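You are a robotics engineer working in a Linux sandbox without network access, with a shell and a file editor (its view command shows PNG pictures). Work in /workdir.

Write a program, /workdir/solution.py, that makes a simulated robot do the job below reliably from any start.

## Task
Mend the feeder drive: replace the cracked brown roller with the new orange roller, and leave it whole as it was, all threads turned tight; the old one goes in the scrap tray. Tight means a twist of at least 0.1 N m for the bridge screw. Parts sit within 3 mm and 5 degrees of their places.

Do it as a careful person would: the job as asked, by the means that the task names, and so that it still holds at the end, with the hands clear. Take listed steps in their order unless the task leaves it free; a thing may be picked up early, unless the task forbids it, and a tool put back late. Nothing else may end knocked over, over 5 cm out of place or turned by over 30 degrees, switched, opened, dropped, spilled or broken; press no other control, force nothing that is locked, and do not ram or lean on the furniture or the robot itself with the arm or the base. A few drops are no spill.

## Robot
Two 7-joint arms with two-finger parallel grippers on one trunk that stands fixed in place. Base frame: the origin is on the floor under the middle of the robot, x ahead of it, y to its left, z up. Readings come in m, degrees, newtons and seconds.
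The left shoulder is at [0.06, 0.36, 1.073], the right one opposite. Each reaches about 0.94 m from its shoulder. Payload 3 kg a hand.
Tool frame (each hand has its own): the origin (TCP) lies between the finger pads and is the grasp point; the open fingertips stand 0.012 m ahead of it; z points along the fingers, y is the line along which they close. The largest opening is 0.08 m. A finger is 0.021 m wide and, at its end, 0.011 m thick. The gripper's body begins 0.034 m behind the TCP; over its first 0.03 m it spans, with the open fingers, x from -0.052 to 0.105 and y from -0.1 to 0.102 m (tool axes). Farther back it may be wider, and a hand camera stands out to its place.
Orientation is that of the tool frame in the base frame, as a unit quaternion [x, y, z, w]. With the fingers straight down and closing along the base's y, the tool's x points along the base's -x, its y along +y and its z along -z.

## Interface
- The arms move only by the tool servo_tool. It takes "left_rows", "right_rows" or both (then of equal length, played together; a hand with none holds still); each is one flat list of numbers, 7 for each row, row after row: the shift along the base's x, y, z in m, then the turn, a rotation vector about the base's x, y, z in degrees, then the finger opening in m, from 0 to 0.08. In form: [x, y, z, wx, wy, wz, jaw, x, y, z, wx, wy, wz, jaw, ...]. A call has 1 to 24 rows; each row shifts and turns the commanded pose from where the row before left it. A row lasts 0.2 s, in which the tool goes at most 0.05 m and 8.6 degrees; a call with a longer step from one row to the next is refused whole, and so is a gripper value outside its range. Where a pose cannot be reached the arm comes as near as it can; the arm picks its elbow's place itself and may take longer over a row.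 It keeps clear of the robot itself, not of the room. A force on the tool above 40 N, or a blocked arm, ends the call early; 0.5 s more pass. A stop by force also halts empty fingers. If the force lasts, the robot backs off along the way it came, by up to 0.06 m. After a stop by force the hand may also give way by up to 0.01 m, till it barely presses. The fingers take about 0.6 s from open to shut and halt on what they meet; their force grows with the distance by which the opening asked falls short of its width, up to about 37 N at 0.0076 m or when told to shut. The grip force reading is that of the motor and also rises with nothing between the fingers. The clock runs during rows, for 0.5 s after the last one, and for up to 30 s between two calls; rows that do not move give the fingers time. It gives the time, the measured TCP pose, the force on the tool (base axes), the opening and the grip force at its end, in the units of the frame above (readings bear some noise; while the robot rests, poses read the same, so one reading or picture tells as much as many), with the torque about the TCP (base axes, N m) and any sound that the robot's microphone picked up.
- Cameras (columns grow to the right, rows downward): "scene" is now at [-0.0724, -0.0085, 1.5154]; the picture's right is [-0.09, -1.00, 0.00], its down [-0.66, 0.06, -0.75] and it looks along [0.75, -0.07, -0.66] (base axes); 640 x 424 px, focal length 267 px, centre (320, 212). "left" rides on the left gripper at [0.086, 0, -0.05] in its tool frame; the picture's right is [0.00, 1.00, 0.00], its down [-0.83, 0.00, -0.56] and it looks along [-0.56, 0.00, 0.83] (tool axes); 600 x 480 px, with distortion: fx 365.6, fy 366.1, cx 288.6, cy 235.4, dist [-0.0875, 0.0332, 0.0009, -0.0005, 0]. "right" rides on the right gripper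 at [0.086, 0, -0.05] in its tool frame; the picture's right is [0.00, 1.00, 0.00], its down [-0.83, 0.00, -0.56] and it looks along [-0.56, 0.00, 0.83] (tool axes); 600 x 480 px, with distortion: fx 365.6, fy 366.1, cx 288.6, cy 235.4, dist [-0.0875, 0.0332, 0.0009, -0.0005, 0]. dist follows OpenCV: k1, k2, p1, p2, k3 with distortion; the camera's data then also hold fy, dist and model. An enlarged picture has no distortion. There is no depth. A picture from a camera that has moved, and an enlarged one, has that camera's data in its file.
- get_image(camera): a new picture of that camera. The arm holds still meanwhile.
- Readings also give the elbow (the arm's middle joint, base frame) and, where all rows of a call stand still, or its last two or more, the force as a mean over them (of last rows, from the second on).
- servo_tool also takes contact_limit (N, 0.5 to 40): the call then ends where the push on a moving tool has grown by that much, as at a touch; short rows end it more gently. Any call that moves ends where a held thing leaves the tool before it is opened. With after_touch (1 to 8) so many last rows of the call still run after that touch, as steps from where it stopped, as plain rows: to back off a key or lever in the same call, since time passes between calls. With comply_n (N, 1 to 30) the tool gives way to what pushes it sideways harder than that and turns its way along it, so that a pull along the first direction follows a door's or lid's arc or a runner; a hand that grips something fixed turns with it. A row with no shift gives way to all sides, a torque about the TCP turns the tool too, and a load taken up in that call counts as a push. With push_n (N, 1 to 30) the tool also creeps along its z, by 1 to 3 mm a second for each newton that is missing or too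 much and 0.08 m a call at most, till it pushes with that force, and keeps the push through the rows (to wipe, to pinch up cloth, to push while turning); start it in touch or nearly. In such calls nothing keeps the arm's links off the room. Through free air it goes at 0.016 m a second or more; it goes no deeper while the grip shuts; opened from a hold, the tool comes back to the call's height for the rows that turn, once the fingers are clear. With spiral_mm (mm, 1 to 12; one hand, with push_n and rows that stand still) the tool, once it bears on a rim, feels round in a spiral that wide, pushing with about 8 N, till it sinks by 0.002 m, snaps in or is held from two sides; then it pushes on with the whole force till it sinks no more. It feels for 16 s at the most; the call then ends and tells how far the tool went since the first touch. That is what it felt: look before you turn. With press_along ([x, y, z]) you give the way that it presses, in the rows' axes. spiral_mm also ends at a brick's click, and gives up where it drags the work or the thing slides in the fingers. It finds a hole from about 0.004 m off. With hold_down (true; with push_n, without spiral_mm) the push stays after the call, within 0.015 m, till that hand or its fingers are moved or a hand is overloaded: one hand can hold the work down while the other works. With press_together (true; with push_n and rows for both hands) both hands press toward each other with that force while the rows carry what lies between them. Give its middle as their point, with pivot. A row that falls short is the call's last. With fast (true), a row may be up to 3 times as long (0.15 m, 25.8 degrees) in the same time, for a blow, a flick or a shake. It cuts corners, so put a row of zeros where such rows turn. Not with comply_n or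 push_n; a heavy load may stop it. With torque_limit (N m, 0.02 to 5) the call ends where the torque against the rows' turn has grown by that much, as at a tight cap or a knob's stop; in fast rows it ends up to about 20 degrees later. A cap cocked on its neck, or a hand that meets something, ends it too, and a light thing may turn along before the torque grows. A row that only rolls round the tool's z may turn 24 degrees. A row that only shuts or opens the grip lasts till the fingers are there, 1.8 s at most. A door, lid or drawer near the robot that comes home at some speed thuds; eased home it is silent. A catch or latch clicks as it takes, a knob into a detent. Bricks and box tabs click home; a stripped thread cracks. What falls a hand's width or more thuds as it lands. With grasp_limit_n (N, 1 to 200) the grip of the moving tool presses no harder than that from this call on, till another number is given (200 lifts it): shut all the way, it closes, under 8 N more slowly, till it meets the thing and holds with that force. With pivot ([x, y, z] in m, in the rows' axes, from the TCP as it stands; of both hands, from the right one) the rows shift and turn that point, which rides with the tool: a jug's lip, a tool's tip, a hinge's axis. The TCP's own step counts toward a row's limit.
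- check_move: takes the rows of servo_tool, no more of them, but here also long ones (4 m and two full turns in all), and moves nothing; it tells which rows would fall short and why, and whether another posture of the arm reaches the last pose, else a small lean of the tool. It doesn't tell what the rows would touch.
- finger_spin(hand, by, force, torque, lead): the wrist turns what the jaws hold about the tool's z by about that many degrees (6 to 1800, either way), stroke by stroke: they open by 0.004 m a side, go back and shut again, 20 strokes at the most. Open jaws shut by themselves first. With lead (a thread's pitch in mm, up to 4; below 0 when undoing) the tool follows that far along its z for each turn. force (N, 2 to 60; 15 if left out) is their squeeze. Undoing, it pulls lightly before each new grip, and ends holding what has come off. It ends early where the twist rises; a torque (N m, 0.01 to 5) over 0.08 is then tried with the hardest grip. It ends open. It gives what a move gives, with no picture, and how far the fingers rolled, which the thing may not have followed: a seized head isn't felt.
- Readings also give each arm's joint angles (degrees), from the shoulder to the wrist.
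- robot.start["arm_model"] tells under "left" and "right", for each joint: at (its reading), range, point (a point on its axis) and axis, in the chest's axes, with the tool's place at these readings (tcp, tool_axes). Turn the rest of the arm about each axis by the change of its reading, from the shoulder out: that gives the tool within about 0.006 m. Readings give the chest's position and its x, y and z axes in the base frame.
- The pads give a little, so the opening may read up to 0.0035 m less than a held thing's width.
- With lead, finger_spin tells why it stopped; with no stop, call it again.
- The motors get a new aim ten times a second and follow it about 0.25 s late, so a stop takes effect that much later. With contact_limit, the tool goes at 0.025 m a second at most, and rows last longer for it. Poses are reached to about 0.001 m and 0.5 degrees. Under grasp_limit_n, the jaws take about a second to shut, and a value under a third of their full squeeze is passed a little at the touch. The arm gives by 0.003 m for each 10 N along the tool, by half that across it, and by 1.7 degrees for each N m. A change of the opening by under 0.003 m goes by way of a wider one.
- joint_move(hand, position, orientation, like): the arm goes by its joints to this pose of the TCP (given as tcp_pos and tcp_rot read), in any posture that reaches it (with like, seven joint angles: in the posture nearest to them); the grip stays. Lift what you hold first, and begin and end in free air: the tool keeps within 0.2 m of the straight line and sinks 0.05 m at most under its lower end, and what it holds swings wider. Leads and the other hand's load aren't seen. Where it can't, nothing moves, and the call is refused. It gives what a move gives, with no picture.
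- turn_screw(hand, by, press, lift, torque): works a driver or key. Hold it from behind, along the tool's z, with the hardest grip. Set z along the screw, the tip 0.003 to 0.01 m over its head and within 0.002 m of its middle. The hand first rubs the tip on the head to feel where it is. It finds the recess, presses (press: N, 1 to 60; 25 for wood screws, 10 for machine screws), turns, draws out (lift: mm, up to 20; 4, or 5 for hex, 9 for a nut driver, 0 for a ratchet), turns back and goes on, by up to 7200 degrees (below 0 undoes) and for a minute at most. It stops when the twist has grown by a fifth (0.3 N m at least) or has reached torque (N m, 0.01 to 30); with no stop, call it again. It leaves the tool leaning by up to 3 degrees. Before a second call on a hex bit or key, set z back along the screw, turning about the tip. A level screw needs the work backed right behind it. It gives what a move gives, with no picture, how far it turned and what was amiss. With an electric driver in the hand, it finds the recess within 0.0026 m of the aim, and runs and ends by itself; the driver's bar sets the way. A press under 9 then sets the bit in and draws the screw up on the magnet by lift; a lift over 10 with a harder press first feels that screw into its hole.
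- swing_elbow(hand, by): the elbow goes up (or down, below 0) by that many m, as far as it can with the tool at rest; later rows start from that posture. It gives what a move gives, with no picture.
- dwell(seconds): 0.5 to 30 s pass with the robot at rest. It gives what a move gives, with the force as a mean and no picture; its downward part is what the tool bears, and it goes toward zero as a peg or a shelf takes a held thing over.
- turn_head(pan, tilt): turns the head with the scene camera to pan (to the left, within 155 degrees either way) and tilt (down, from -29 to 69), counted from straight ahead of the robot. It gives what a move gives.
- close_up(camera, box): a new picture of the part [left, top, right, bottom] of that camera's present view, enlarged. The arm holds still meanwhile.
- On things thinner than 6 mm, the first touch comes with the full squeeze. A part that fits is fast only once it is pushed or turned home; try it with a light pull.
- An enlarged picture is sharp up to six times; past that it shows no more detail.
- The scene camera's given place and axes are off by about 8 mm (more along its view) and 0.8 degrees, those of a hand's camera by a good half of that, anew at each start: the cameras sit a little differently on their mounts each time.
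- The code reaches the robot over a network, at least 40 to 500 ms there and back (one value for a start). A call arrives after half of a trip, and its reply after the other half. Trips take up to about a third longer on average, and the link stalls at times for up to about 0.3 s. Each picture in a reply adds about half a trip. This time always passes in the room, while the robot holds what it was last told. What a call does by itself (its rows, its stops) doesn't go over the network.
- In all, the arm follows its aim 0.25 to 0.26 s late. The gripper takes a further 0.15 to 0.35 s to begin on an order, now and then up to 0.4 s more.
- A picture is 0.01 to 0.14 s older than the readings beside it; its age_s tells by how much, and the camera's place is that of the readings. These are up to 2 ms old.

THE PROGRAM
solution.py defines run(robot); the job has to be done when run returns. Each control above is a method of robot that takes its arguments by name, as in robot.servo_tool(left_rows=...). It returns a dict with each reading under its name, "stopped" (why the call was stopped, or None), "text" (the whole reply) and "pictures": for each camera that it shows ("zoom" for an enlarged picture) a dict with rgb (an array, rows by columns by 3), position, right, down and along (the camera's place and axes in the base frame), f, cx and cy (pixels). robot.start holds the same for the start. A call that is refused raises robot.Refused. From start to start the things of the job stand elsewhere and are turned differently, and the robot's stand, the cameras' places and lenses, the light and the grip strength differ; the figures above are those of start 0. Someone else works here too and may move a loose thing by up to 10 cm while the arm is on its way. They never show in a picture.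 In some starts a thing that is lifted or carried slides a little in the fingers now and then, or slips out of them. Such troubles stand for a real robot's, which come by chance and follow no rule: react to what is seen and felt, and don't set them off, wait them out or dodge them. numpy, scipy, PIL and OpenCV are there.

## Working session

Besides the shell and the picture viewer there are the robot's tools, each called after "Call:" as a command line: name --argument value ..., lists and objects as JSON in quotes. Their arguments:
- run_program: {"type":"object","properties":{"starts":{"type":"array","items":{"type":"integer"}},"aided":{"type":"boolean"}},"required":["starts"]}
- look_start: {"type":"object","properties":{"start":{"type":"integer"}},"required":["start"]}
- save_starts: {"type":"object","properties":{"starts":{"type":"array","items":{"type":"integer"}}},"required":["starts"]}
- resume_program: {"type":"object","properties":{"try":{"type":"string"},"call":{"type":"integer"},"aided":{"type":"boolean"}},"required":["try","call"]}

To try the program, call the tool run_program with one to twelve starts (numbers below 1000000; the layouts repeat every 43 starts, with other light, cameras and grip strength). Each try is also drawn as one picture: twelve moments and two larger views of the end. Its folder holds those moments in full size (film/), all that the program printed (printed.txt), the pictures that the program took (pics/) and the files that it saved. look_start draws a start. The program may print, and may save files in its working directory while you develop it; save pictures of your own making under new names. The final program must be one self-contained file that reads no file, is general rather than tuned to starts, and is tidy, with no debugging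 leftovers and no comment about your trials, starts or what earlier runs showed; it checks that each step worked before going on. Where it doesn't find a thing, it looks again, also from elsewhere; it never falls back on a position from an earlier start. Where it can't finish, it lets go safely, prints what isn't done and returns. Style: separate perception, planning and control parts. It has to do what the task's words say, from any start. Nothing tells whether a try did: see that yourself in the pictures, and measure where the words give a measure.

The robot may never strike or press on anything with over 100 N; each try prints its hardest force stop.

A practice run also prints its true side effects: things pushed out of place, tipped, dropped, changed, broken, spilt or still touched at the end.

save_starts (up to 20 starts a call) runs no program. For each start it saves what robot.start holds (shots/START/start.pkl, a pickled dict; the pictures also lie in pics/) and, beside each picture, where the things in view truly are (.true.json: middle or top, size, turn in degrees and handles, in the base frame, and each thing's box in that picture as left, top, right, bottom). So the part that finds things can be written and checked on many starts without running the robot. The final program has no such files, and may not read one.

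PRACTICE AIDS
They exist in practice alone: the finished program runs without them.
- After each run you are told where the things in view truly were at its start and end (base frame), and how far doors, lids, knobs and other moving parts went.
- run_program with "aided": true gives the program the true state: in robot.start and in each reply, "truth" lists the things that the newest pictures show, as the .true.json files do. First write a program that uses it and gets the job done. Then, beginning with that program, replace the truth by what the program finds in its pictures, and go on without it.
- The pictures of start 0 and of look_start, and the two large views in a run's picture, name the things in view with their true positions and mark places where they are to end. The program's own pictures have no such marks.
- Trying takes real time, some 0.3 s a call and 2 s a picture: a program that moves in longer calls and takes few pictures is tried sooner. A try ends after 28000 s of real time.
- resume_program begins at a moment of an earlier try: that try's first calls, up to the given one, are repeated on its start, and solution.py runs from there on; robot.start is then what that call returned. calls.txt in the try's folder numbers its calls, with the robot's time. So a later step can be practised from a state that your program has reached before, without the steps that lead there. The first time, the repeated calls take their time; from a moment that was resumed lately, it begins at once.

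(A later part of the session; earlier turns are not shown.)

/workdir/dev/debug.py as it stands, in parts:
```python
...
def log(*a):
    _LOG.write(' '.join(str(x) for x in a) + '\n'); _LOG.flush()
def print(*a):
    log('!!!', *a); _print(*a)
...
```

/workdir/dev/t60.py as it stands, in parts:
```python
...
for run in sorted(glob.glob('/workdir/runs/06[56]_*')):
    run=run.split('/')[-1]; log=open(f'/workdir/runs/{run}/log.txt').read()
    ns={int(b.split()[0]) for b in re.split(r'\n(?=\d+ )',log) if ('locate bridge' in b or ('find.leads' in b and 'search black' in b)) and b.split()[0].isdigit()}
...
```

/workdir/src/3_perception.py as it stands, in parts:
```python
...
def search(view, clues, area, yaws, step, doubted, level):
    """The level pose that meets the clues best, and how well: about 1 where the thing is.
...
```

Call:
run_program --starts '[30,32,29,33,26,21]' --aided true

```text
start 30: the program ran to its end; ended at 768 s after 341 calls; force stops 0; side effects: none; picture: runs/074_start30/film.png
truly, at the start (base frame, m): feeder drive base middle [0.685, -0.054, 0.767], turned -76.0 degrees; tape sprocket middle [0.68, -0.032, 0.772], turned -76.0 degrees; new orange roller middle [0.718, -0.301, 0.749], turned -40.0 degrees; brass spacer middle [0.691, -0.076, 0.781], turned -76.0 degrees; steel bridge middle [0.685, -0.054, 0.797], turned -76.0 degrees; bridge screw middle [0.668, 0.014, 0.789], turned -76.0 degrees; bridge screw middle [0.702, -0.122, 0.789], turned -76.0 degrees; cracked brown roller middle [0.691, -0.076, 0.768], turned -76.0 degrees; scrap top [0.8, 0.15, 0.744], turned -90.0 degrees; cross screwdriver middle [0.782, -0.406, 0.846], turned -107.0 degrees; scrap tray middle [0.8, 0.15, 0.755], turned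 -90.0 degrees
truly, at the end (base frame, m): feeder drive base middle [0.685, -0.054, 0.767], turned -76.0 degrees; tape sprocket middle [0.68, -0.032, 0.772], turned -76.0 degrees; new orange roller middle [0.718, -0.301, 0.749], turned -40.0 degrees; brass spacer middle [0.691, -0.076, 0.781], turned -76.0 degrees; steel bridge middle [0.685, -0.054, 0.797], turned -76.0 degrees; bridge screw middle [0.668, 0.014, 0.789], turned -109.0 degrees; bridge screw middle [0.702, -0.122, 0.789], turned -108.0 degrees; cracked brown roller middle [0.691, -0.076, 0.768], turned -76.0 degrees; scrap top [0.8, 0.15, 0.744], turned -90.0 degrees; cross screwdriver middle [0.78, -0.401, 0.846], turned -56.0 degrees
dropped screwdriver 26
Trying to tighten the screws: the screwdriver slipped (emulated)
dropped screwdriver 85
Trying to tighten the screws: the screwdriver slipped (emulated)
Trying to tighten the screws: the screwdriver doesn't go into its holder
dropped screwdriver 205
Trying to tighten the screws: the screwdriver slipped (emulated)
The feeder drive is mended.
real 661 s, calls 341

start 32: the program ran to its end; ended at 976 s after 372 calls; force stops 1, the hardest at 40 N; side effects: none; picture: runs/074_start32/film.png
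truly, at the start (base frame, m): feeder drive base middle [0.691, -0.186, 0.767], turned -88.0 degrees; tape sprocket middle [0.69, -0.163, 0.772], turned -88.0 degrees; new orange roller middle [0.829, -0.28, 0.749], turned 60.0 degrees; brass spacer middle [0.692, -0.208, 0.781], turned -88.0 degrees; steel bridge middle [0.691, -0.186, 0.797], turned -88.0 degrees; bridge screw middle [0.689, -0.116, 0.789], turned -88.0 degrees; bridge screw middle [0.693, -0.256, 0.789], turned -88.0 degrees; cracked brown roller middle [0.692, -0.208, 0.768], turned -88.0 degrees; scrap top [0.8, 0.15, 0.744], turned -90.0 degrees; cross screwdriver middle [0.782, -0.406, 0.846], turned -107.0 degrees; scrap tray middle [0.8, 0.15, 0.755], turned -90.0 degrees
truly, at the end (base frame, m): feeder drive base middle [0.691, -0.186, 0.767], turned -88.0 degrees; tape sprocket middle [0.69, -0.163, 0.772], turned -87.0 degrees; new orange roller middle [0.831, -0.282, 0.749], turned 58.0 degrees; brass spacer middle [0.692, -0.208, 0.781], turned -88.0 degrees; steel bridge middle [0.691, -0.186, 0.797], turned -88.0 degrees; bridge screw middle [0.689, -0.116, 0.789], turned -123.0 degrees; bridge screw middle [0.693, -0.256, 0.789], turned -121.0 degrees; cracked brown roller middle [0.692, -0.208, 0.768], turned -88.0 degrees; scrap top [0.8, 0.15, 0.744], turned -90.0 degrees; cross screwdriver middle [0.765, -0.371, 0.818], turned 80.0 degrees; leaflet middle [1.083, -0.107, 0.873], turned -92.0 degrees
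dropped screwdriver 39
Trying to tighten the screws: the screwdriver slipped (emulated)
Trying to tighten the screws: the right hand was stopped on its way
dropped screwdriver 95
Trying to tighten the screws: the screwdriver slipped (emulated)
Trying to tighten the screws: something is in the way of the fallen screwdriver
dropped screwdriver 187
Trying to tighten the screws: the screwdriver slipped (emulated)
Trying to tighten the screws: the screwdriver doesn't go into its holder
TIME CAP
real 810 s, calls 372

start 29: the program ran to its end; ended at 416 s after 194 calls; force stops 0; side effects: none; picture: runs/074_start29/film.png
truly, at the start (base frame, m): feeder drive base middle [0.67, -0.053, 0.767], turned -55.0 degrees; tape sprocket middle [0.657, -0.034, 0.772], turned -55.0 degrees; new orange roller middle [0.707, -0.273, 0.749], turned 69.0 degrees; brass spacer middle [0.682, -0.071, 0.781], turned -55.0 degrees; steel bridge middle [0.67, -0.053, 0.797], turned -55.0 degrees; bridge screw middle [0.629, 0.004, 0.789], turned -55.0 degrees; bridge screw middle [0.71, -0.11, 0.789], turned -55.0 degrees; cracked brown roller middle [0.682, -0.071, 0.768], turned -55.0 degrees; scrap top [0.8, 0.25, 0.744], turned -90.0 degrees; cross screwdriver middle [0.782, -0.306, 0.846], turned -107.0 degrees; scrap tray middle [0.8, 0.25, 0.755], turned -90.0 degrees
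truly, at the end (base frame, m): feeder drive base middle [0.67, -0.053, 0.767], turned -55.0 degrees; tape sprocket middle [0.657, -0.034, 0.772], turned -55.0 degrees; new orange roller middle [0.707, -0.273, 0.749], turned 69.0 degrees; brass spacer middle [0.682, -0.071, 0.781], turned -55.0 degrees; steel bridge middle [0.67, -0.053, 0.797], turned -55.0 degrees; bridge screw middle [0.629, 0.004, 0.789], turned -55.0 degrees; bridge screw middle [0.71, -0.11, 0.789], turned -55.0 degrees; cracked brown roller middle [0.682, -0.071, 0.768], turned -55.0 degrees; scrap top [0.8, 0.25, 0.744], turned -90.0 degrees
dropped screwdriver 23
Trying to tighten the screws: the screwdriver slipped (emulated)
Trying to tighten the screws: the screwdriver doesn't go into its holder
dropped screwdriver 151
Trying to tighten the screws: the screwdriver slipped (emulated)
Trying to tighten the screws: something is in the way of the fallen screwdriver
Trying to tighten the screws: something is in the way of the fallen screwdriver
Trying to tighten the screws: something is in the way of the fallen screwdriver
Trying to tighten the screws: something is in the way of the fallen screwdriver
Not done: tighten the screws; put the screwdriver back
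real 324 s, calls 194

start 33: the program ran to its end; ended at 199 s after 101 calls; force stops 0; side effects: none; picture: runs/074_start33/film.png
truly, at the start (base frame, m): feeder drive base middle [0.711, 0.01, 0.767], turned -137.0 degrees; tape sprocket middle [0.727, 0.026, 0.772], turned -137.0 degrees; new orange roller middle [0.744, -0.219, 0.749], turned -131.0 degrees; brass spacer middle [0.695, -0.005, 0.781], turned -137.0 degrees; steel bridge middle [0.711, 0.01, 0.797], turned -137.0 degrees; bridge screw middle [0.762, 0.058, 0.789], turned -137.0 degrees; bridge screw middle [0.66, -0.038, 0.789], turned -137.0 degrees; cracked brown roller middle [0.695, -0.005, 0.768], turned -137.0 degrees; scrap top [0.8, 0.25, 0.744], turned -90.0 degrees; cross screwdriver middle [0.782, -0.306, 0.846], turned -107.0 degrees; scrap tray middle [0.8, 0.25, 0.755], turned -90.0 degrees
truly, at the end (base frame, m): feeder drive base middle [0.671, -0.037, 0.767], turned -137.0 degrees; tape sprocket middle [0.687, -0.022, 0.772], turned -137.0 degrees; new orange roller middle [0.744, -0.219, 0.749], turned -131.0 degrees; brass spacer middle [0.654, -0.053, 0.781], turned -137.0 degrees; steel bridge middle [0.671, -0.037, 0.797], turned -137.0 degrees; bridge screw middle [0.721, 0.011, 0.789], turned -137.0 degrees; bridge screw middle [0.62, -0.086, 0.789], turned -137.0 degrees; cracked brown roller middle [0.654, -0.053, 0.768], turned -137.0 degrees; scrap top [0.8, 0.25, 0.744], turned -90.0 degrees
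dropped screwdriver 40
Trying to tighten the screws: the screwdriver slipped (emulated)
Trying to tighten the screws: something is in the way of the fallen screwdriver
Trying to tighten the screws: something is in the way of the fallen screwdriver
Trying to tighten the screws: something is in the way of the fallen screwdriver
Trying to tighten the screws: something is in the way of the fallen screwdriver
Trying to tighten the screws: something is in the way of the fallen screwdriver
Trying to tighten the screws: something is in the way of the fallen screwdriver
Not done: tighten the screws; put the screwdriver back
real 187 s, calls 101

start 26: the program ran to its end; ended at 106 s after 57 calls; force stops 0; side effects: none; picture: runs/074_start26/film.png
truly, at the start (base frame, m): feeder drive base middle [0.769, 0.087, 0.767], turned -115.0 degrees; tape sprocket middle [0.778, 0.107, 0.772], turned -115.0 degrees; new orange roller middle [0.734, -0.314, 0.749], turned -60.0 degrees; brass spacer middle [0.759, 0.067, 0.781], turned -115.0 degrees; steel bridge middle [0.769, 0.087, 0.797], turned -115.0 degrees; bridge screw middle [0.798, 0.151, 0.789], turned -115.0 degrees; bridge screw middle [0.74, 0.023, 0.789], turned -115.0 degrees; cracked brown roller middle [0.759, 0.067, 0.768], turned -115.0 degrees; scrap top [0.85, 0.3, 0.744], turned -90.0 degrees; scrap tray middle [0.85, 0.3, 0.755], turned -90.0 degrees; cross screwdriver middle [0.832, -0.256, 0.846], turned -107.0 degrees
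truly, at the end (base frame, m): feeder drive base middle [0.769, 0.087, 0.767], turned -115.0 degrees; tape sprocket middle [0.778, 0.107, 0.772], turned -115.0 degrees; new orange roller middle [0.734, -0.314, 0.749], turned -60.0 degrees; brass spacer middle [0.759, 0.067, 0.781], turned -115.0 degrees; steel bridge middle [0.769, 0.087, 0.797], turned -115.0 degrees; bridge screw middle [0.798, 0.151, 0.789], turned -115.0 degrees; bridge screw middle [0.74, 0.023, 0.789], turned -115.0 degrees; cracked brown roller middle [0.759, 0.067, 0.768], turned -115.0 degrees; scrap top [0.85, 0.3, 0.744], turned -90.0 degrees
Trying to bring the drive within reach: lost sight of the drive
Trying to bring the drive within reach: lost sight of the drive
Trying to bring the drive within reach: lost sight of the drive
Trying to bring the drive within reach: lost sight of the drive
Trying to bring the drive within reach: lost sight of the drive
Trying to bring the drive within reach: lost sight of the drive
Trying to bring the drive within reach: lost sight of the drive
Not done: bring the drive within reach; tighten the screws; put the screwdriver back
real 98 s, calls 57

start 21: the program ran to its end; ended at 337 s after 126 calls; force stops 0; side effects: none; picture: runs/074_start21/film.png
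truly, at the start (base frame, m): feeder drive base middle [0.759, -0.086, 0.767], turned -63.0 degrees; tape sprocket middle [0.748, -0.066, 0.772], turned -63.0 degrees; new orange roller middle [0.688, -0.341, 0.749], turned 118.0 degrees; brass spacer middle [0.769, -0.106, 0.781], turned -63.0 degrees; steel bridge middle [0.759, -0.086, 0.797], turned -63.0 degrees; bridge screw middle [0.727, -0.024, 0.789], turned -63.0 degrees; bridge screw middle [0.79, -0.149, 0.789], turned -63.0 degrees; cracked brown roller middle [0.769, -0.106, 0.768], turned -63.0 degrees; scrap top [0.8, 0.25, 0.744], turned -90.0 degrees; cross screwdriver middle [0.782, -0.305, 0.846], turned -107.0 degrees; scrap tray middle [0.8, 0.25, 0.755], turned -90.0 degrees
truly, at the end (base frame, m): feeder drive base middle [0.739, -0.085, 0.767], turned -63.0 degrees; tape sprocket middle [0.729, -0.065, 0.772], turned -63.0 degrees; new orange roller middle [0.688, -0.341, 0.749], turned 118.0 degrees; brass spacer middle [0.749, -0.105, 0.781], turned -63.0 degrees; steel bridge middle [0.739, -0.085, 0.797], turned -63.0 degrees; bridge screw middle [0.707, -0.023, 0.789], turned -63.0 degrees; bridge screw middle [0.771, -0.148, 0.789], turned -63.0 degrees; cracked brown roller middle [0.749, -0.105, 0.768], turned -63.0 degrees; scrap top [0.8, 0.25, 0.744], turned -90.0 degrees
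dropped screwdriver 38
Trying to tighten the screws: the screwdriver slipped (emulated)
Trying to tighten the screws: the right hand can't get where it should
Trying to tighten the screws: something is in the way of the fallen screwdriver
Trying to tighten the screws: something is in the way of the fallen screwdriver
Trying to tighten the screws: something is in the way of the fallen screwdriver
Trying to tighten the screws: something is in the way of the fallen screwdriver
Trying to tighten the screws: something is in the way of the fallen screwdriver
Not done: tighten the screws; put the screwdriver back
real 340 s, calls 126
```

```bash
cd /workdir; grep -v "T: " runs/074_start26/log.txt | head -75 | cut -c1-190; echo; echo ==== 072; grep -v "T: " runs/072_start26/log.txt | head -62 | cut -c1-150 | grep -v "search\|mount"
```

```text
      mount left [ 88.   -3.9 -46.9] [-34.41  -0.09  90.57]
      mount right [ 91.7  -0.2 -51. ] [-34.13  -0.06  90.88]
===== 0 look over the bench
1 l survey.overviews.travel t4 [ 450.8  451.9 1081.9] y-0/0.2 F [0.3, 0.3, 0.4] Mz 0.01 g 0.0799 j-6,-26,-6 
2 r survey.overviews.travel t9 [ 449.  -450.7 1079.7] y0/0.0 F [0.4, -0.2, -0.3] Mz -0.01 g 0.08 j0,-27,-12 
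3 turn_head None look_over_bench.survey.overviews
4 get_image scene look_over_bench.survey.overviews
5 close_up scene look_over_bench.survey.overviews
      search light [771. 103. 740.] y-112 q1.20
      search red [855. 319. 740.] y-90 q1.00
      search yellow [ 834. -233.  740.] y0 q1.28
      search orange [ 728. -290.  740.] y0 q0.88
6 l look_over_bench.calibrate.travel t20 [723.8 121.8 989.8] y-22/0.3 F [0.6, -0.6, -0.5] Mz 0.01 g 0.0602 j14,32,8 
7 get_image left look_over_bench.calibrate
      search light [767.  84. 740.] y-116 q1.15
8 l look_over_bench.calibrate.travel t23 [728.5 103.2 883.2] y-41/0.3 F [0.7, -1.0, 0.3] Mz 0.0 g 0.0602 j13,42,10 
9 get_image left look_over_bench.calibrate
      fit fit_drive [768.7  84.7 739.3] y-115.2/0.7 q0.93 d [-1.4  1.3 -0.7]
      mount left [ 87.6  -5.5 -47.8] [-33.84   0.27  89.96]
10 l look_over_bench.calibrate.travel t26 [730.3 104.  885.7] y-10/0.3 F [-0.6, 0.7, 0.1] Mz -0.01 g 0.0602 j17,42,4 
11 get_image left look_over_bench.calibrate
      fit fit_drive [767.5  87.5 738.4] y-114.4/0.2 q0.93 d [-0.6 -0.9 -0.7]
      mount left [ 87.7  -5.6 -47.7] [-33.93   0.29  89.91]
12 l survey.overviews.travel t32 [ 449.5  450.5 1081.9] y-0/0.3 F [-0.9, 0.6, 0.3] Mz 0.0 g 0.0602 j-4,-27,-8 
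13 close_up scene look_over_bench.survey.overviews
      search red [843. 307. 740.] y-90 q1.00
      search yellow [ 831. -248.  740.] y0 q1.28
      search orange [ 724. -306.  740.] y0 q0.91
===== 13 bring the drive within reach
14 r slide_drive.calibrate.travel t40 [682.   60.7 937.9] y-23/0.1 F [-0.2, 0.5, -0.2] Mz 0.02 g 0.0598 j32,45,3 
15 r slide_drive.calibrate.travel t41 [695.7  88.8 987.8] y-24/0.2 F [-0.2, -0.1, 0.0] Mz -0.02 g 0.0598 j34,51,2 
16 get_image right pull_drive_near.slide_drive.calibrate
      search light [767.  84. 740.] y-116 q1.17
17 r slide_drive.calibrate.travel t45 [709.5  89.3 885.4] y-41/0.3 F [0.3, 0.2, 0.1] Mz 0.0 g 0.0598 j35,60,-0 
18 get_image right pull_drive_near.slide_drive.calibrate
      fit fit_drive [768.7  85.6 739.7] y-114.8/0.1 q0.93 d [-2.7  0.8 -0.3]
      mount right [ 91.4  -0.3 -51.1] [-34.02  -0.04  90.88]
19 r slide_drive.calibrate.travel t48 [728.7 103.3 884.7] y-10/12.1 F [-0.3, 0.2, -0.8] Mz -0.06 g 0.0598 j36,60,-0 
20 get_image right pull_drive_near.slide_drive.calibrate
      fit fit_drive [768.7  86.7 740.5] y-114.8/0.3 q0.68 d [-0.9 -0.4  0.9]
      fit fit_drive [768.7  86.6 740.5] y-114.8/0.3 q0.68 d [-0.9 -0.4  0.9]
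      fit fit_drive [768.7  86.6 740.5] y-114.8/0.3 q0.68 d [-0.9 -0.4  0.9]
      fit fit_drive [765.1  89.4 740. ] y-112.9/2.0 q0.26 d [-2.2 -4.7  0.5]
      fit fit_drive [768.7  86.7 740.5] y-114.8/0.3 q0.68 d [-0.9 -0.4  0.9]
      mount right [ 91.3  -0.3 -51.3] [-33.88  -0.06  90.87]
21 r slide_drive.sight_drive.travel t51 [767.9  87.8 859.7] y-25/32.9 F [0.1, -0.2, 0.0] Mz 0.01 g 0.0301 j45,66,-16 
22 get_image right pull_drive_near.slide_drive.sight_drive
      search orange [ 604. -426.  740.] y0 q0.00
      fit fit_drive [769.   86.8 740.4] y-114.9/0.1 q0.39 d [-0.4  0.6  0.1]
      fit fit_drive [769.   86.8 740.4] y-114.9/0.0 q0.37 d [-0.4  0.6  0.1]
      fit fit_drive [769.   86.8 740.5] y-114.9/0.1 q0.38 d [-0.4  0.6  0.1]
      fit fit_drive [764.1  88.6 741.4] y-110.7/0.0 q0.09 d [-0.2 -4.7  1. ]
      fit fit_drive [767.4  88.1 739.8] y-117.5/0.0 q0.09 d [-0.8 -1.6 -0.5]
      search light [770.  86. 740.] y-112 q1.31
      fit fit_drive [766.8  86.7 740.2] y-113.2/0.1 q0.14 d [ 0.3 -3.6  0.2]
      fit fit_drive [763.6  88.8 740.8] y-110.4/0.1 q0.05 d [-0.6 -7.4  0.8]
      fit fit_drive [769.   86.8 740.4] y-114.9/0.1 q0.40 d [-0.5 -1.6  0.4]
      fit fit_drive [759.9  89.4 741.1] y-108.3/0.1 q0.08 d [ -0.1 -11.1   1.1]
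      fit fit_drive [769.   86.7 740.5] y-114.9/0.1 q0.40 d [-0.4 -1.7  0.5]
!!! Trying to bring the drive within reach: lost sight of the drive
23 l recover.withdraw.grip t53 [ 449.7  450.4 1081.7] y-0/0.3 F [-0.2, 0.2, 0.0] Mz -0.03 g 0.0602 j-4,-27,-8 
24 r recover.withdraw.grip t54 [767.9  87.8 859.9] y-25/32.9 F [-0.3, -0.3, 0.6] Mz 0.02 g 0.0301 j45,66,-16 
25 r recover.withdraw t56 [770.1  87.5 908.9] y-25/32.9 F [0.1, -1.0, 0.5] Mz 0.01 g 0.0301 j45,61,-16 
26 r slide_drive.sight_drive.travel t58 [771.9  85.1 860.1] y-25/32.9 F [0.4, -0.5, 0.7] Mz 0.0 g 0.0301 j45,66,-16 
27 get_image right pull_drive_near.slide_drive.sight_drive
      search orange [ 604. -426.  740.] y0 q0.00
      fit fit_drive [770.2  87.2 740. ] y-114.9/0.0 q0.23 d [-1.2  1.5 -0.4]
      fit fit_drive [770.2  87.2 740. ] y-114.9/0.0 q0.24 d [-1.2  1.5 -0.4]
      fit fit_drive [770.1  88.6 741.2] y-115.0/0.0 q0.18 d [-2.5  0.7  0.8]
      fit fit_drive [770.   87.  740.1] y-114.8/0.1 q0.25 d [-1.   1.4 -0.3]
      fit fit_drive [757.3  93.2 740. ] y-115.0/0.0 q0.32 d [ -0.6 -12.8  -0.3]
      search light [773.  89. 740.] y-112 q1.25
      fit fit_drive [766.   89.5 740.5] y-111.0/0.1 q0.08 d [ 2.  -7.1  0.5]
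      fit fit_drive [764.3  89.9 739.9] y-110.0/0.0 q0.07 d [ 2.  -8.9 -0.1]
      fit fit_drive [770.   87.  740.1] y-114.7/0.1 q0.33 d [ 2.8 -2.4  0.1]

==== 072
===== 0 look over the bench
1 l survey.overviews.travel t4 [ 451.2  452.  1082. ] y-0/0.2 F [0.3, 0.3, 0.4] Mz 0.01 g 0.0799 j-6,-26,-6 
2 r survey.overviews.travel t9 [ 448.8 -448.4 1080.9] y0/0.0 F [0.6, -0.9, -0.7] Mz -0.02 g 0.08 j1,-27,-12 
3 turn_head None look_over_bench.survey.overviews
4 get_image scene look_over_bench.survey.overviews
5 close_up scene look_over_bench.survey.overviews
6 l look_over_bench.calibrate.travel t20 [723.6 121.9 991.2] y-22/0.2 F [0.3, -0.2, -0.2] Mz -0.05 g 0.06 j14,32,8 
7 get_image left look_over_bench.calibrate
8 l look_over_bench.calibrate.travel t24 [727.7  99.3 883.9] y-41/0.2 F [0.1, -0.6, -0.2] Mz -0.03 g 0.06 j13,42,10 
9 get_image left look_over_bench.calibrate
      fit fit_drive [768.3  84.2 740.9] y-115.3/0.7 q0.93 d [-3.4 -0.2  0.9]
10 l look_over_bench.calibrate.travel t27 [732.8 103.7 886.5] y-10/0.1 F [-0.3, 0.4, -1.0] Mz 0.0 g 0.06 j17,42,4 
11 get_image left look_over_bench.calibrate
      fit fit_drive [769.4  87.1 739.3] y-114.4/0.2 q0.93 d [-1.5  0.8 -1.4]
12 l survey.overviews.travel t33 [ 449.3  451.2 1079.9] y-0/0.3 F [-0.2, 0.0, -0.2] Mz 0.01 g 0.06 j-4,-27,-8 
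13 close_up scene look_over_bench.survey.overviews
===== 13 bring the drive within reach
14 l slide_drive.sight_drive.travel t40 [768.5  84.3 887.8] y-25/0.5 F [-0.6, 0.0, -0.6] Mz 0.0 g 0.0299 j17,51,6 
15 l slide_drive.sight_drive.travel t42 [768.7  83.8 858.8] y-25/0.5 F [0.4, 0.2, -0.2] Mz 0.01 g 0.0299 j17,53,6 
16 get_image left pull_drive_near.slide_drive.sight_drive
      fit fit_drive [769.1  86.7 739.7] y-114.5/0.1 q0.93 d [ 0.3 -0.   0.5]
17 l slide_drive.drag_drive.move t44 [768.3  86.9 834.8] y-25/0.2 F [-0.1, 0.8, -0.2] Mz 0.04 g 0.0299 j18,55,5 
18 l slide_drive.drag_drive.feel t46 [769.3  89.5 810.1] y-25/0.2 F [0.3, 0.1, 0.1] Mz 0.02 g 0.0299 j18,58,5 
19 l slide_drive.drag_drive.grip t47 [769.3  87.1 810.2] y-25/0.1 F [-1.5, -2.6, 0.4] Mz 0.0 g 0.015 j18,58,5 
20 l slide_drive.drag_drive.move t48 [769.3  87.1 810.2] y-25/0.1 F [-0.3, -4.9, -4.0] Mz 0.0 g 0.015 j18,58,5 
21 l slide_drive.drag_drive.feel t54 [730.3   5.4 810.6] y-24/0.3 F [3.5, 6.4, -3.6] Mz 0.15 g 0.015 j24,57,6 
22 l slide_drive.drag_drive.feel t58 [699.6 -58.4 809.2] y-24/0.4 F [1.2, 5.6, -2.7] Mz 0.02 g 0.015 j30,59,6 
23 l slide_drive.drag_drive.move t59 [699.6 -58.4 809.2] y-24/0.4 F [-0.2, 4.4, 1.3] Mz 0.01 g 0.015 j30,59,6 
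24 l slide_drive.drag_drive.grip t61 [699.7 -58.4 809.2] y-24/0.4 F [0.6, 0.1, -0.4] Mz 0.0 g 0.0302 j30,59,6 
25 l slide_drive.sight_drive.travel t63 [697.5 -64.3 861.4] y-24/0.4 F [-0.5, 0.0, 0.4] Mz 0.02 g 0.0302 j30,54,6 
26 get_image left pull_drive_near.slide_drive.sight_drive
      fit fit_part [ 722.9 -292.6  750. ] y-1.2/0.0 q0.12 d [-3.1 -2.6 -0.5]
      fit fit_part [ 724.1 -294.4  750.1] y-7.8/0.0 q0.18 d [ 1.3 -1.7  0.1]
      fit fit_drive [700.2 -60.5 740.1] y-114.5/0.2 q0.93 d [-2.7 -0.2  0.3]
27 l pull_drive_near.calibrate.travel t69 [448.6 451.2 968.5] y-0/0.3 F [0.1, -0.9, -1.3] Mz -0.01 g 0.0302 j-1,-17,-13 
28 l pull_drive_near.calibrate.travel t71 [ 448.2  451.2 1078.5] y0/0.4 F [1.1, 0.2, 0.3] Mz -0.01 g 0.0302 j-2,-27,-11 
29 r pull_drive_near.calibrate.travel t76 [654.9 -42.3 989.4] y-25/0.2 F [-0.9, -0.5, 0.0] Mz 0.0 g 0.0597 j25,26,4 
30 r pull_drive_near.calibrate.travel t77 [654.9 -42.3 989.2] y-25/0.2 F [-0.6, 0.7, -0.2] Mz 0.0 g 0.0597 j25,26,4 
31 get_image right pull_drive_near.calibrate
32 r pull_drive_near.calibrate.travel t80 [663.8 -43.2 884.8] y-37/0.0 F [0.4, 0.3, -0.4] Mz -0.02 g 0.0597 j26,35,2 
33 get_image right pull_drive_near.calibrate
      fit fit_drive [701.5 -60.2 740.9] y-114.6/0.2 q0.93 d [-0.9 -1.1  0.9]
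34 r pull_drive_near.calibrate.travel t83 [663.5 -43.5 886.2] y-9/0.2 F [-0.2, 0.5, 1.4] Mz 0.02 g 0.0597 j22,35,7 
35 get_image right pull_drive_near.calibrate
      fit fit_drive [701.3 -60.4 739.9] y-114.4/0.1 q0.93 d [ 0.6 -0.  -0.7]
```

```bash
cd /workdir; cat > dev/D.sh <<'EOF'
#!/bin/bash
# D.sh run from to : log with the driver's truth only
python3 - "$@" <<'P'
import sys,re
run,a,b=sys.argv[1],int(sys.argv[2]),int(sys.argv[3]); n=0; last=None
for l in open(f'/workdir/runs/{run}/log.txt'):
    l=l.rstrip(); m=re.match(r'(\d+) ',l)
    if m: n=int(m.group(1))
    if not a<=n<=b or 'fit fit_' in l or 'withdraw' in l or 'search' in l: continue
    if l.strip().startswith('T:'):
        t=re.search(r'screwdc (\[[^\]]*\] \S+)',l)
        if t and t.group(1)!=last: last=t.group(1); print('        TRUE',last)
        continue
    l=re.sub(r' t\d+ ',' ',l); l=re.sub(r'Mz \S+ ','',l); l=re.sub(r'stopped in (row \d+) \(right hand\)',r'\1',l)
    print(l[:165])
P
EOF
chmod +x dev/D.sh; dev/D.sh 074_start33 38 70; echo; dev/D.sh 074_start21 36 85
```

```text
38 r ready_driver.measure_tip.move [ 811.5 -378.6  947.5] y15/0.1 F [-0.4, -0.6, -1.2] g 0.0288 j-8,45,10
39 r tighten.sight_drive.travel [ 778.2 -332.3 1028.6] y8/0.4 F [0.1, -0.5, 0.0] g 0.0348 j-5,33,10
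40 r sight_drive.travel.grip [ 778.3 -331.9 1028.7] y8/0.4 F [0.3, 0.1, 0.7] g 0.0001 j-5,33,10
!!! dropped screwdriver 40
!!! Trying to tighten the screws: the screwdriver slipped (emulated)
44 r take_driver.sight_driver.travel [ 783.6 -299.6  982.2] y15/0.2 F [0.6, 0.2, 0.5] g 0.0602 j-3,37,11
45 get_image right ready_driver.take_driver.sight_driver
        TRUE [893, -338, 755] -148.0/0
      holder [ 783.2 -301.2] [[778.8, -301.8]] [1.45]
46 r find.leads.travel [ 747.7 -331.6  934.8] y-0/0.4 F [0.4, 0.3, -0.3] g 0.0797 j-4,33,8
47 get_image right grab.find.leads
      locate fallen screwdriver (array([ 938.7, -307.1,  756.7]), 'y120/0 q0.38')
      locate fallen screwdriver (array([ 939.1, -306.2,  756.7]), 'y120/0 q0.35')
48 r find.close_in.travel [ 901.7 -328.8  907.8] y30/32.1 F [-0.1, -0.5, 0.4] g 0.05 j-14,56,22
49 get_image right grab.find.close_in
50 r pick_up.grab.travel [ 904.2 -331.9  789.2] y32/32.0 F [0.0, 0.7, 0.2] g 0.05 j-13,71,22
51 r pick_up.grab.feel [ 903.8 -333.   784.2] y32/31.9 F [0.4, 0.3, 2.5] g 0.05 j-13,72,22 row 4: touch
!!! Trying to tighten the screws: something is in the way of the fallen screwdriver
55 r take_driver.sight_driver.travel [ 778.  -302.6  984. ] y15/0.3 F [-0.3, 0.8, 1.0] g 0.0601 j-3,36,10
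56 get_image right ready_driver.take_driver.sight_driver
      holder [ 778.8 -301.8] [[778.3, -303.2]] [1.46]
57 r find.close_in.travel [ 904.7 -330.9  905.1] y32/31.6 F [-0.6, -0.6, -0.4] g 0.05 j-14,57,22
58 get_image right grab.find.close_in
59 r pick_up.grab.travel [ 904.9 -329.2  791.7] y32/32.0 F [-0.1, -0.3, 0.4] g 0.05 j-13,70,22
60 r pick_up.grab.feel [ 904.1 -330.1  786.2] y32/32.0 F [-0.1, 0.4, 0.7] g 0.05 j-12,71,22 row 3: touch
!!! Trying to tighten the screws: something is in the way of the fallen screwdriver
64 r take_driver.sight_driver.travel [ 776.2 -304.1  982.7] y15/0.3 F [-0.2, 0.4, -0.1] g 0.06 j-3,35,10
65 get_image right ready_driver.take_driver.sight_driver
      holder [ 778.3 -303.2] [[778.8, -301.9]] [1.53]
66 r find.close_in.travel [ 904.2 -332.3  906.2] y31/31.9 F [-0.1, -0.2, 2.2] g 0.05 j-14,57,22
67 get_image right grab.find.close_in
68 r pick_up.grab.travel [ 904.6 -327.7  792.9] y32/31.8 F [0.6, -0.4, -0.4] g 0.05 j-12,70,21
69 r pick_up.grab.feel [ 906.  -329.4  783.4] y32/31.5 F [0.7, -0.4, 1.4] g 0.05 j-12,72,21 row 5: touch
!!! Trying to tighten the screws: something is in the way of the fallen screwdriver

36 r ready_driver.measure_tip.move [ 809.4 -379.3  950.4] y15/0.4 F [0.2, -0.6, 0.0] g 0.0287 j-4,44,4
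37 r tighten.sight_drive.travel [ 771.8 -147.1 1012.4] y47/2.7 F [-0.5, 0.1, 24.7] g 0.0 j8,39,12
38 r sight_drive.travel.grip [ 771.8 -147.1 1012.4] y47/2.7 F [0.8, -0.1, 24.3] g 0.0 j8,39,12
!!! dropped screwdriver 38
!!! Trying to tighten the screws: the screwdriver slipped (emulated)
42 r take_driver.sight_driver.travel [ 782.9 -302.2  963.1] y15/0.9 F [0.5, 0.5, -0.1] g 0.0598 j2,38,4
!!! Trying to tighten the screws: the right hand can't get where it should
46 r take_driver.sight_driver.travel [ 781.7 -303.9  982.5] y15/0.2 F [-0.2, 0.0, -0.4] g 0.0598 j2,36,4
47 get_image right ready_driver.take_driver.sight_driver
        TRUE [789, -40, 768] -89.0/117
      holder [ 782.8 -302.2] [[778.6, -301.3]] [1.39]
48 r find.leads.travel [ 753.3 -302.7  936. ] y0/0.2 F [0.2, 0.9, -0.4] g 0.0797 j4,33,1
49 get_image right grab.find.leads
50 r find.leads.travel [ 783.9 -332.3  936. ] y90/0.3 F [0.4, -0.2, 0.0] g 0.0797 j-10,40,16
51 get_image right grab.find.leads
52 r find.leads.travel [ 767.4 -274.8  934.8] y-60/0.2 F [-0.6, 0.1, -0.3] g 0.0797 j14,37,-9
53 get_image right grab.find.leads
54 r find.leads.travel [ 801.9 -300.8  934.1] y123/0.3 F [-0.1, 0.5, -0.4] g 0.0797 j-10,45,21
55 r find.leads.travel [ 811.6 -306.7  935.4] y170/0.4 F [0.7, 0.2, 0.8] g 0.0797 j-15,49,29
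56 get_image right grab.find.leads
57 r find.leads.travel [ 752.6 -303.   987.2] y-0/0.1 F [0.7, -0.3, -0.5] g 0.0797 j4,30,1
58 r find.leads.travel [ 750.4 -302.6 1008.7] y0/0.1 F [-0.2, 0.0, 0.6] g 0.0797 j4,29,1
59 get_image right grab.find.leads
60 r find.leads.travel [ 784.  -332.1 1010. ] y90/0.3 F [0.1, 0.4, -0.4] g 0.0797 j-9,36,16
61 get_image right grab.find.leads
62 r find.leads.travel [ 767.7 -279.4  987.6] y-60/0.3 F [0.2, -0.6, -0.1] g 0.0797 j14,34,-10
63 r find.leads.travel [ 768.4 -276.3 1012.4] y-60/0.3 F [0.1, 0.0, 0.2] g 0.0797 j14,33,-10
64 get_image right grab.find.leads
65 r find.leads.travel [ 800.4 -301.5  938.6] y107/0.3 F [-0.6, 0.1, -0.1] g 0.0797 j-8,44,18
66 r find.leads.travel [ 811.9 -309.6 1008.6] y170/0.1 F [0.6, 0.6, 0.2] g 0.0797 j-14,46,29
67 get_image right grab.find.leads
68 r leads.overviews.travel [ 451.3 -449.1  939.9] y-0/0.3 F [0.2, -0.8, 0.0] g 0.0797 j-26,-13,14
69 r leads.overviews.travel [ 452.8 -449.2 1079.1] y0/0.2 F [-0.2, 0.1, -0.2] g 0.0797 j-26,-27,12
70 close_up scene find.leads.overviews
      locate fallen screwdriver (array([753. ,   3. , 786.7]), 'y-168/0 q0.53')
      locate fallen screwdriver (array([745. ,   2.4, 793.7]), 'y-168/0 q0.55')
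71 r find.close_in.travel [751.9   2.  938.8] y102/0.3 F [-0.2, 0.1, -0.5] g 0.0496 j12,57,30
72 r find.close_in.travel [753.6   0.6 936.1] y102/0.3 F [0.1, 0.3, 0.5] g 0.0496 j12,57,30
73 get_image right grab.find.close_in
        TRUE [789, -40, 768] -89.0/117;
      locate fallen screwdriver (array([787.8,  16. , 765.9]), 'y-179/20 q0.50')
74 r find.close_in.travel [785.6 -60.1 940.8] y90/0.4 F [0.3, -0.3, -0.4] g 0.0496 j9,58,27
75 get_image right grab.find.close_in
76 r pick_up.grab.travel [784.5 -64.  831.6] y91/0.2 F [0.4, -0.5, 0.0] g 0.0496 j8,65,25
77 r pick_up.grab.feel [785.3 -65.3 804.7] y91/0.2 F [0.2, -0.2, 0.2] g 0.0496 j9,68,24 row 9: touch
!!! Trying to tighten the screws: something is in the way of the fallen screwdriver
81 r take_driver.sight_driver.travel [ 777.4 -300.2  981.6] y15/0.4 F [0.6, -0.7, -0.2] g 0.0596 j-6,36,15
82 get_image right ready_driver.take_driver.sight_driver
        TRUE [788, -40, 769] -88.0/110
      holder [ 778.6 -301.3] [[779.6, -301.9]] [1.45]
83 r find.close_in.travel [786.5 -65.7 933.8] y91/8.4 F [-0.9, -0.6, 1.0] g 0.0497 j4,55,29
84 get_image right grab.find.close_in
        TRUE [788, -40, 769] -88.0/110;
      locate fallen screwdriver (array([784.6,  19. , 757.1]), 'y178/17 q0.62')
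85 r find.close_in.travel [783.  -60.2 925.8] y87/0.1 F [0.2, 0.6, 0.1] g 0.0497 j10,58,24
```

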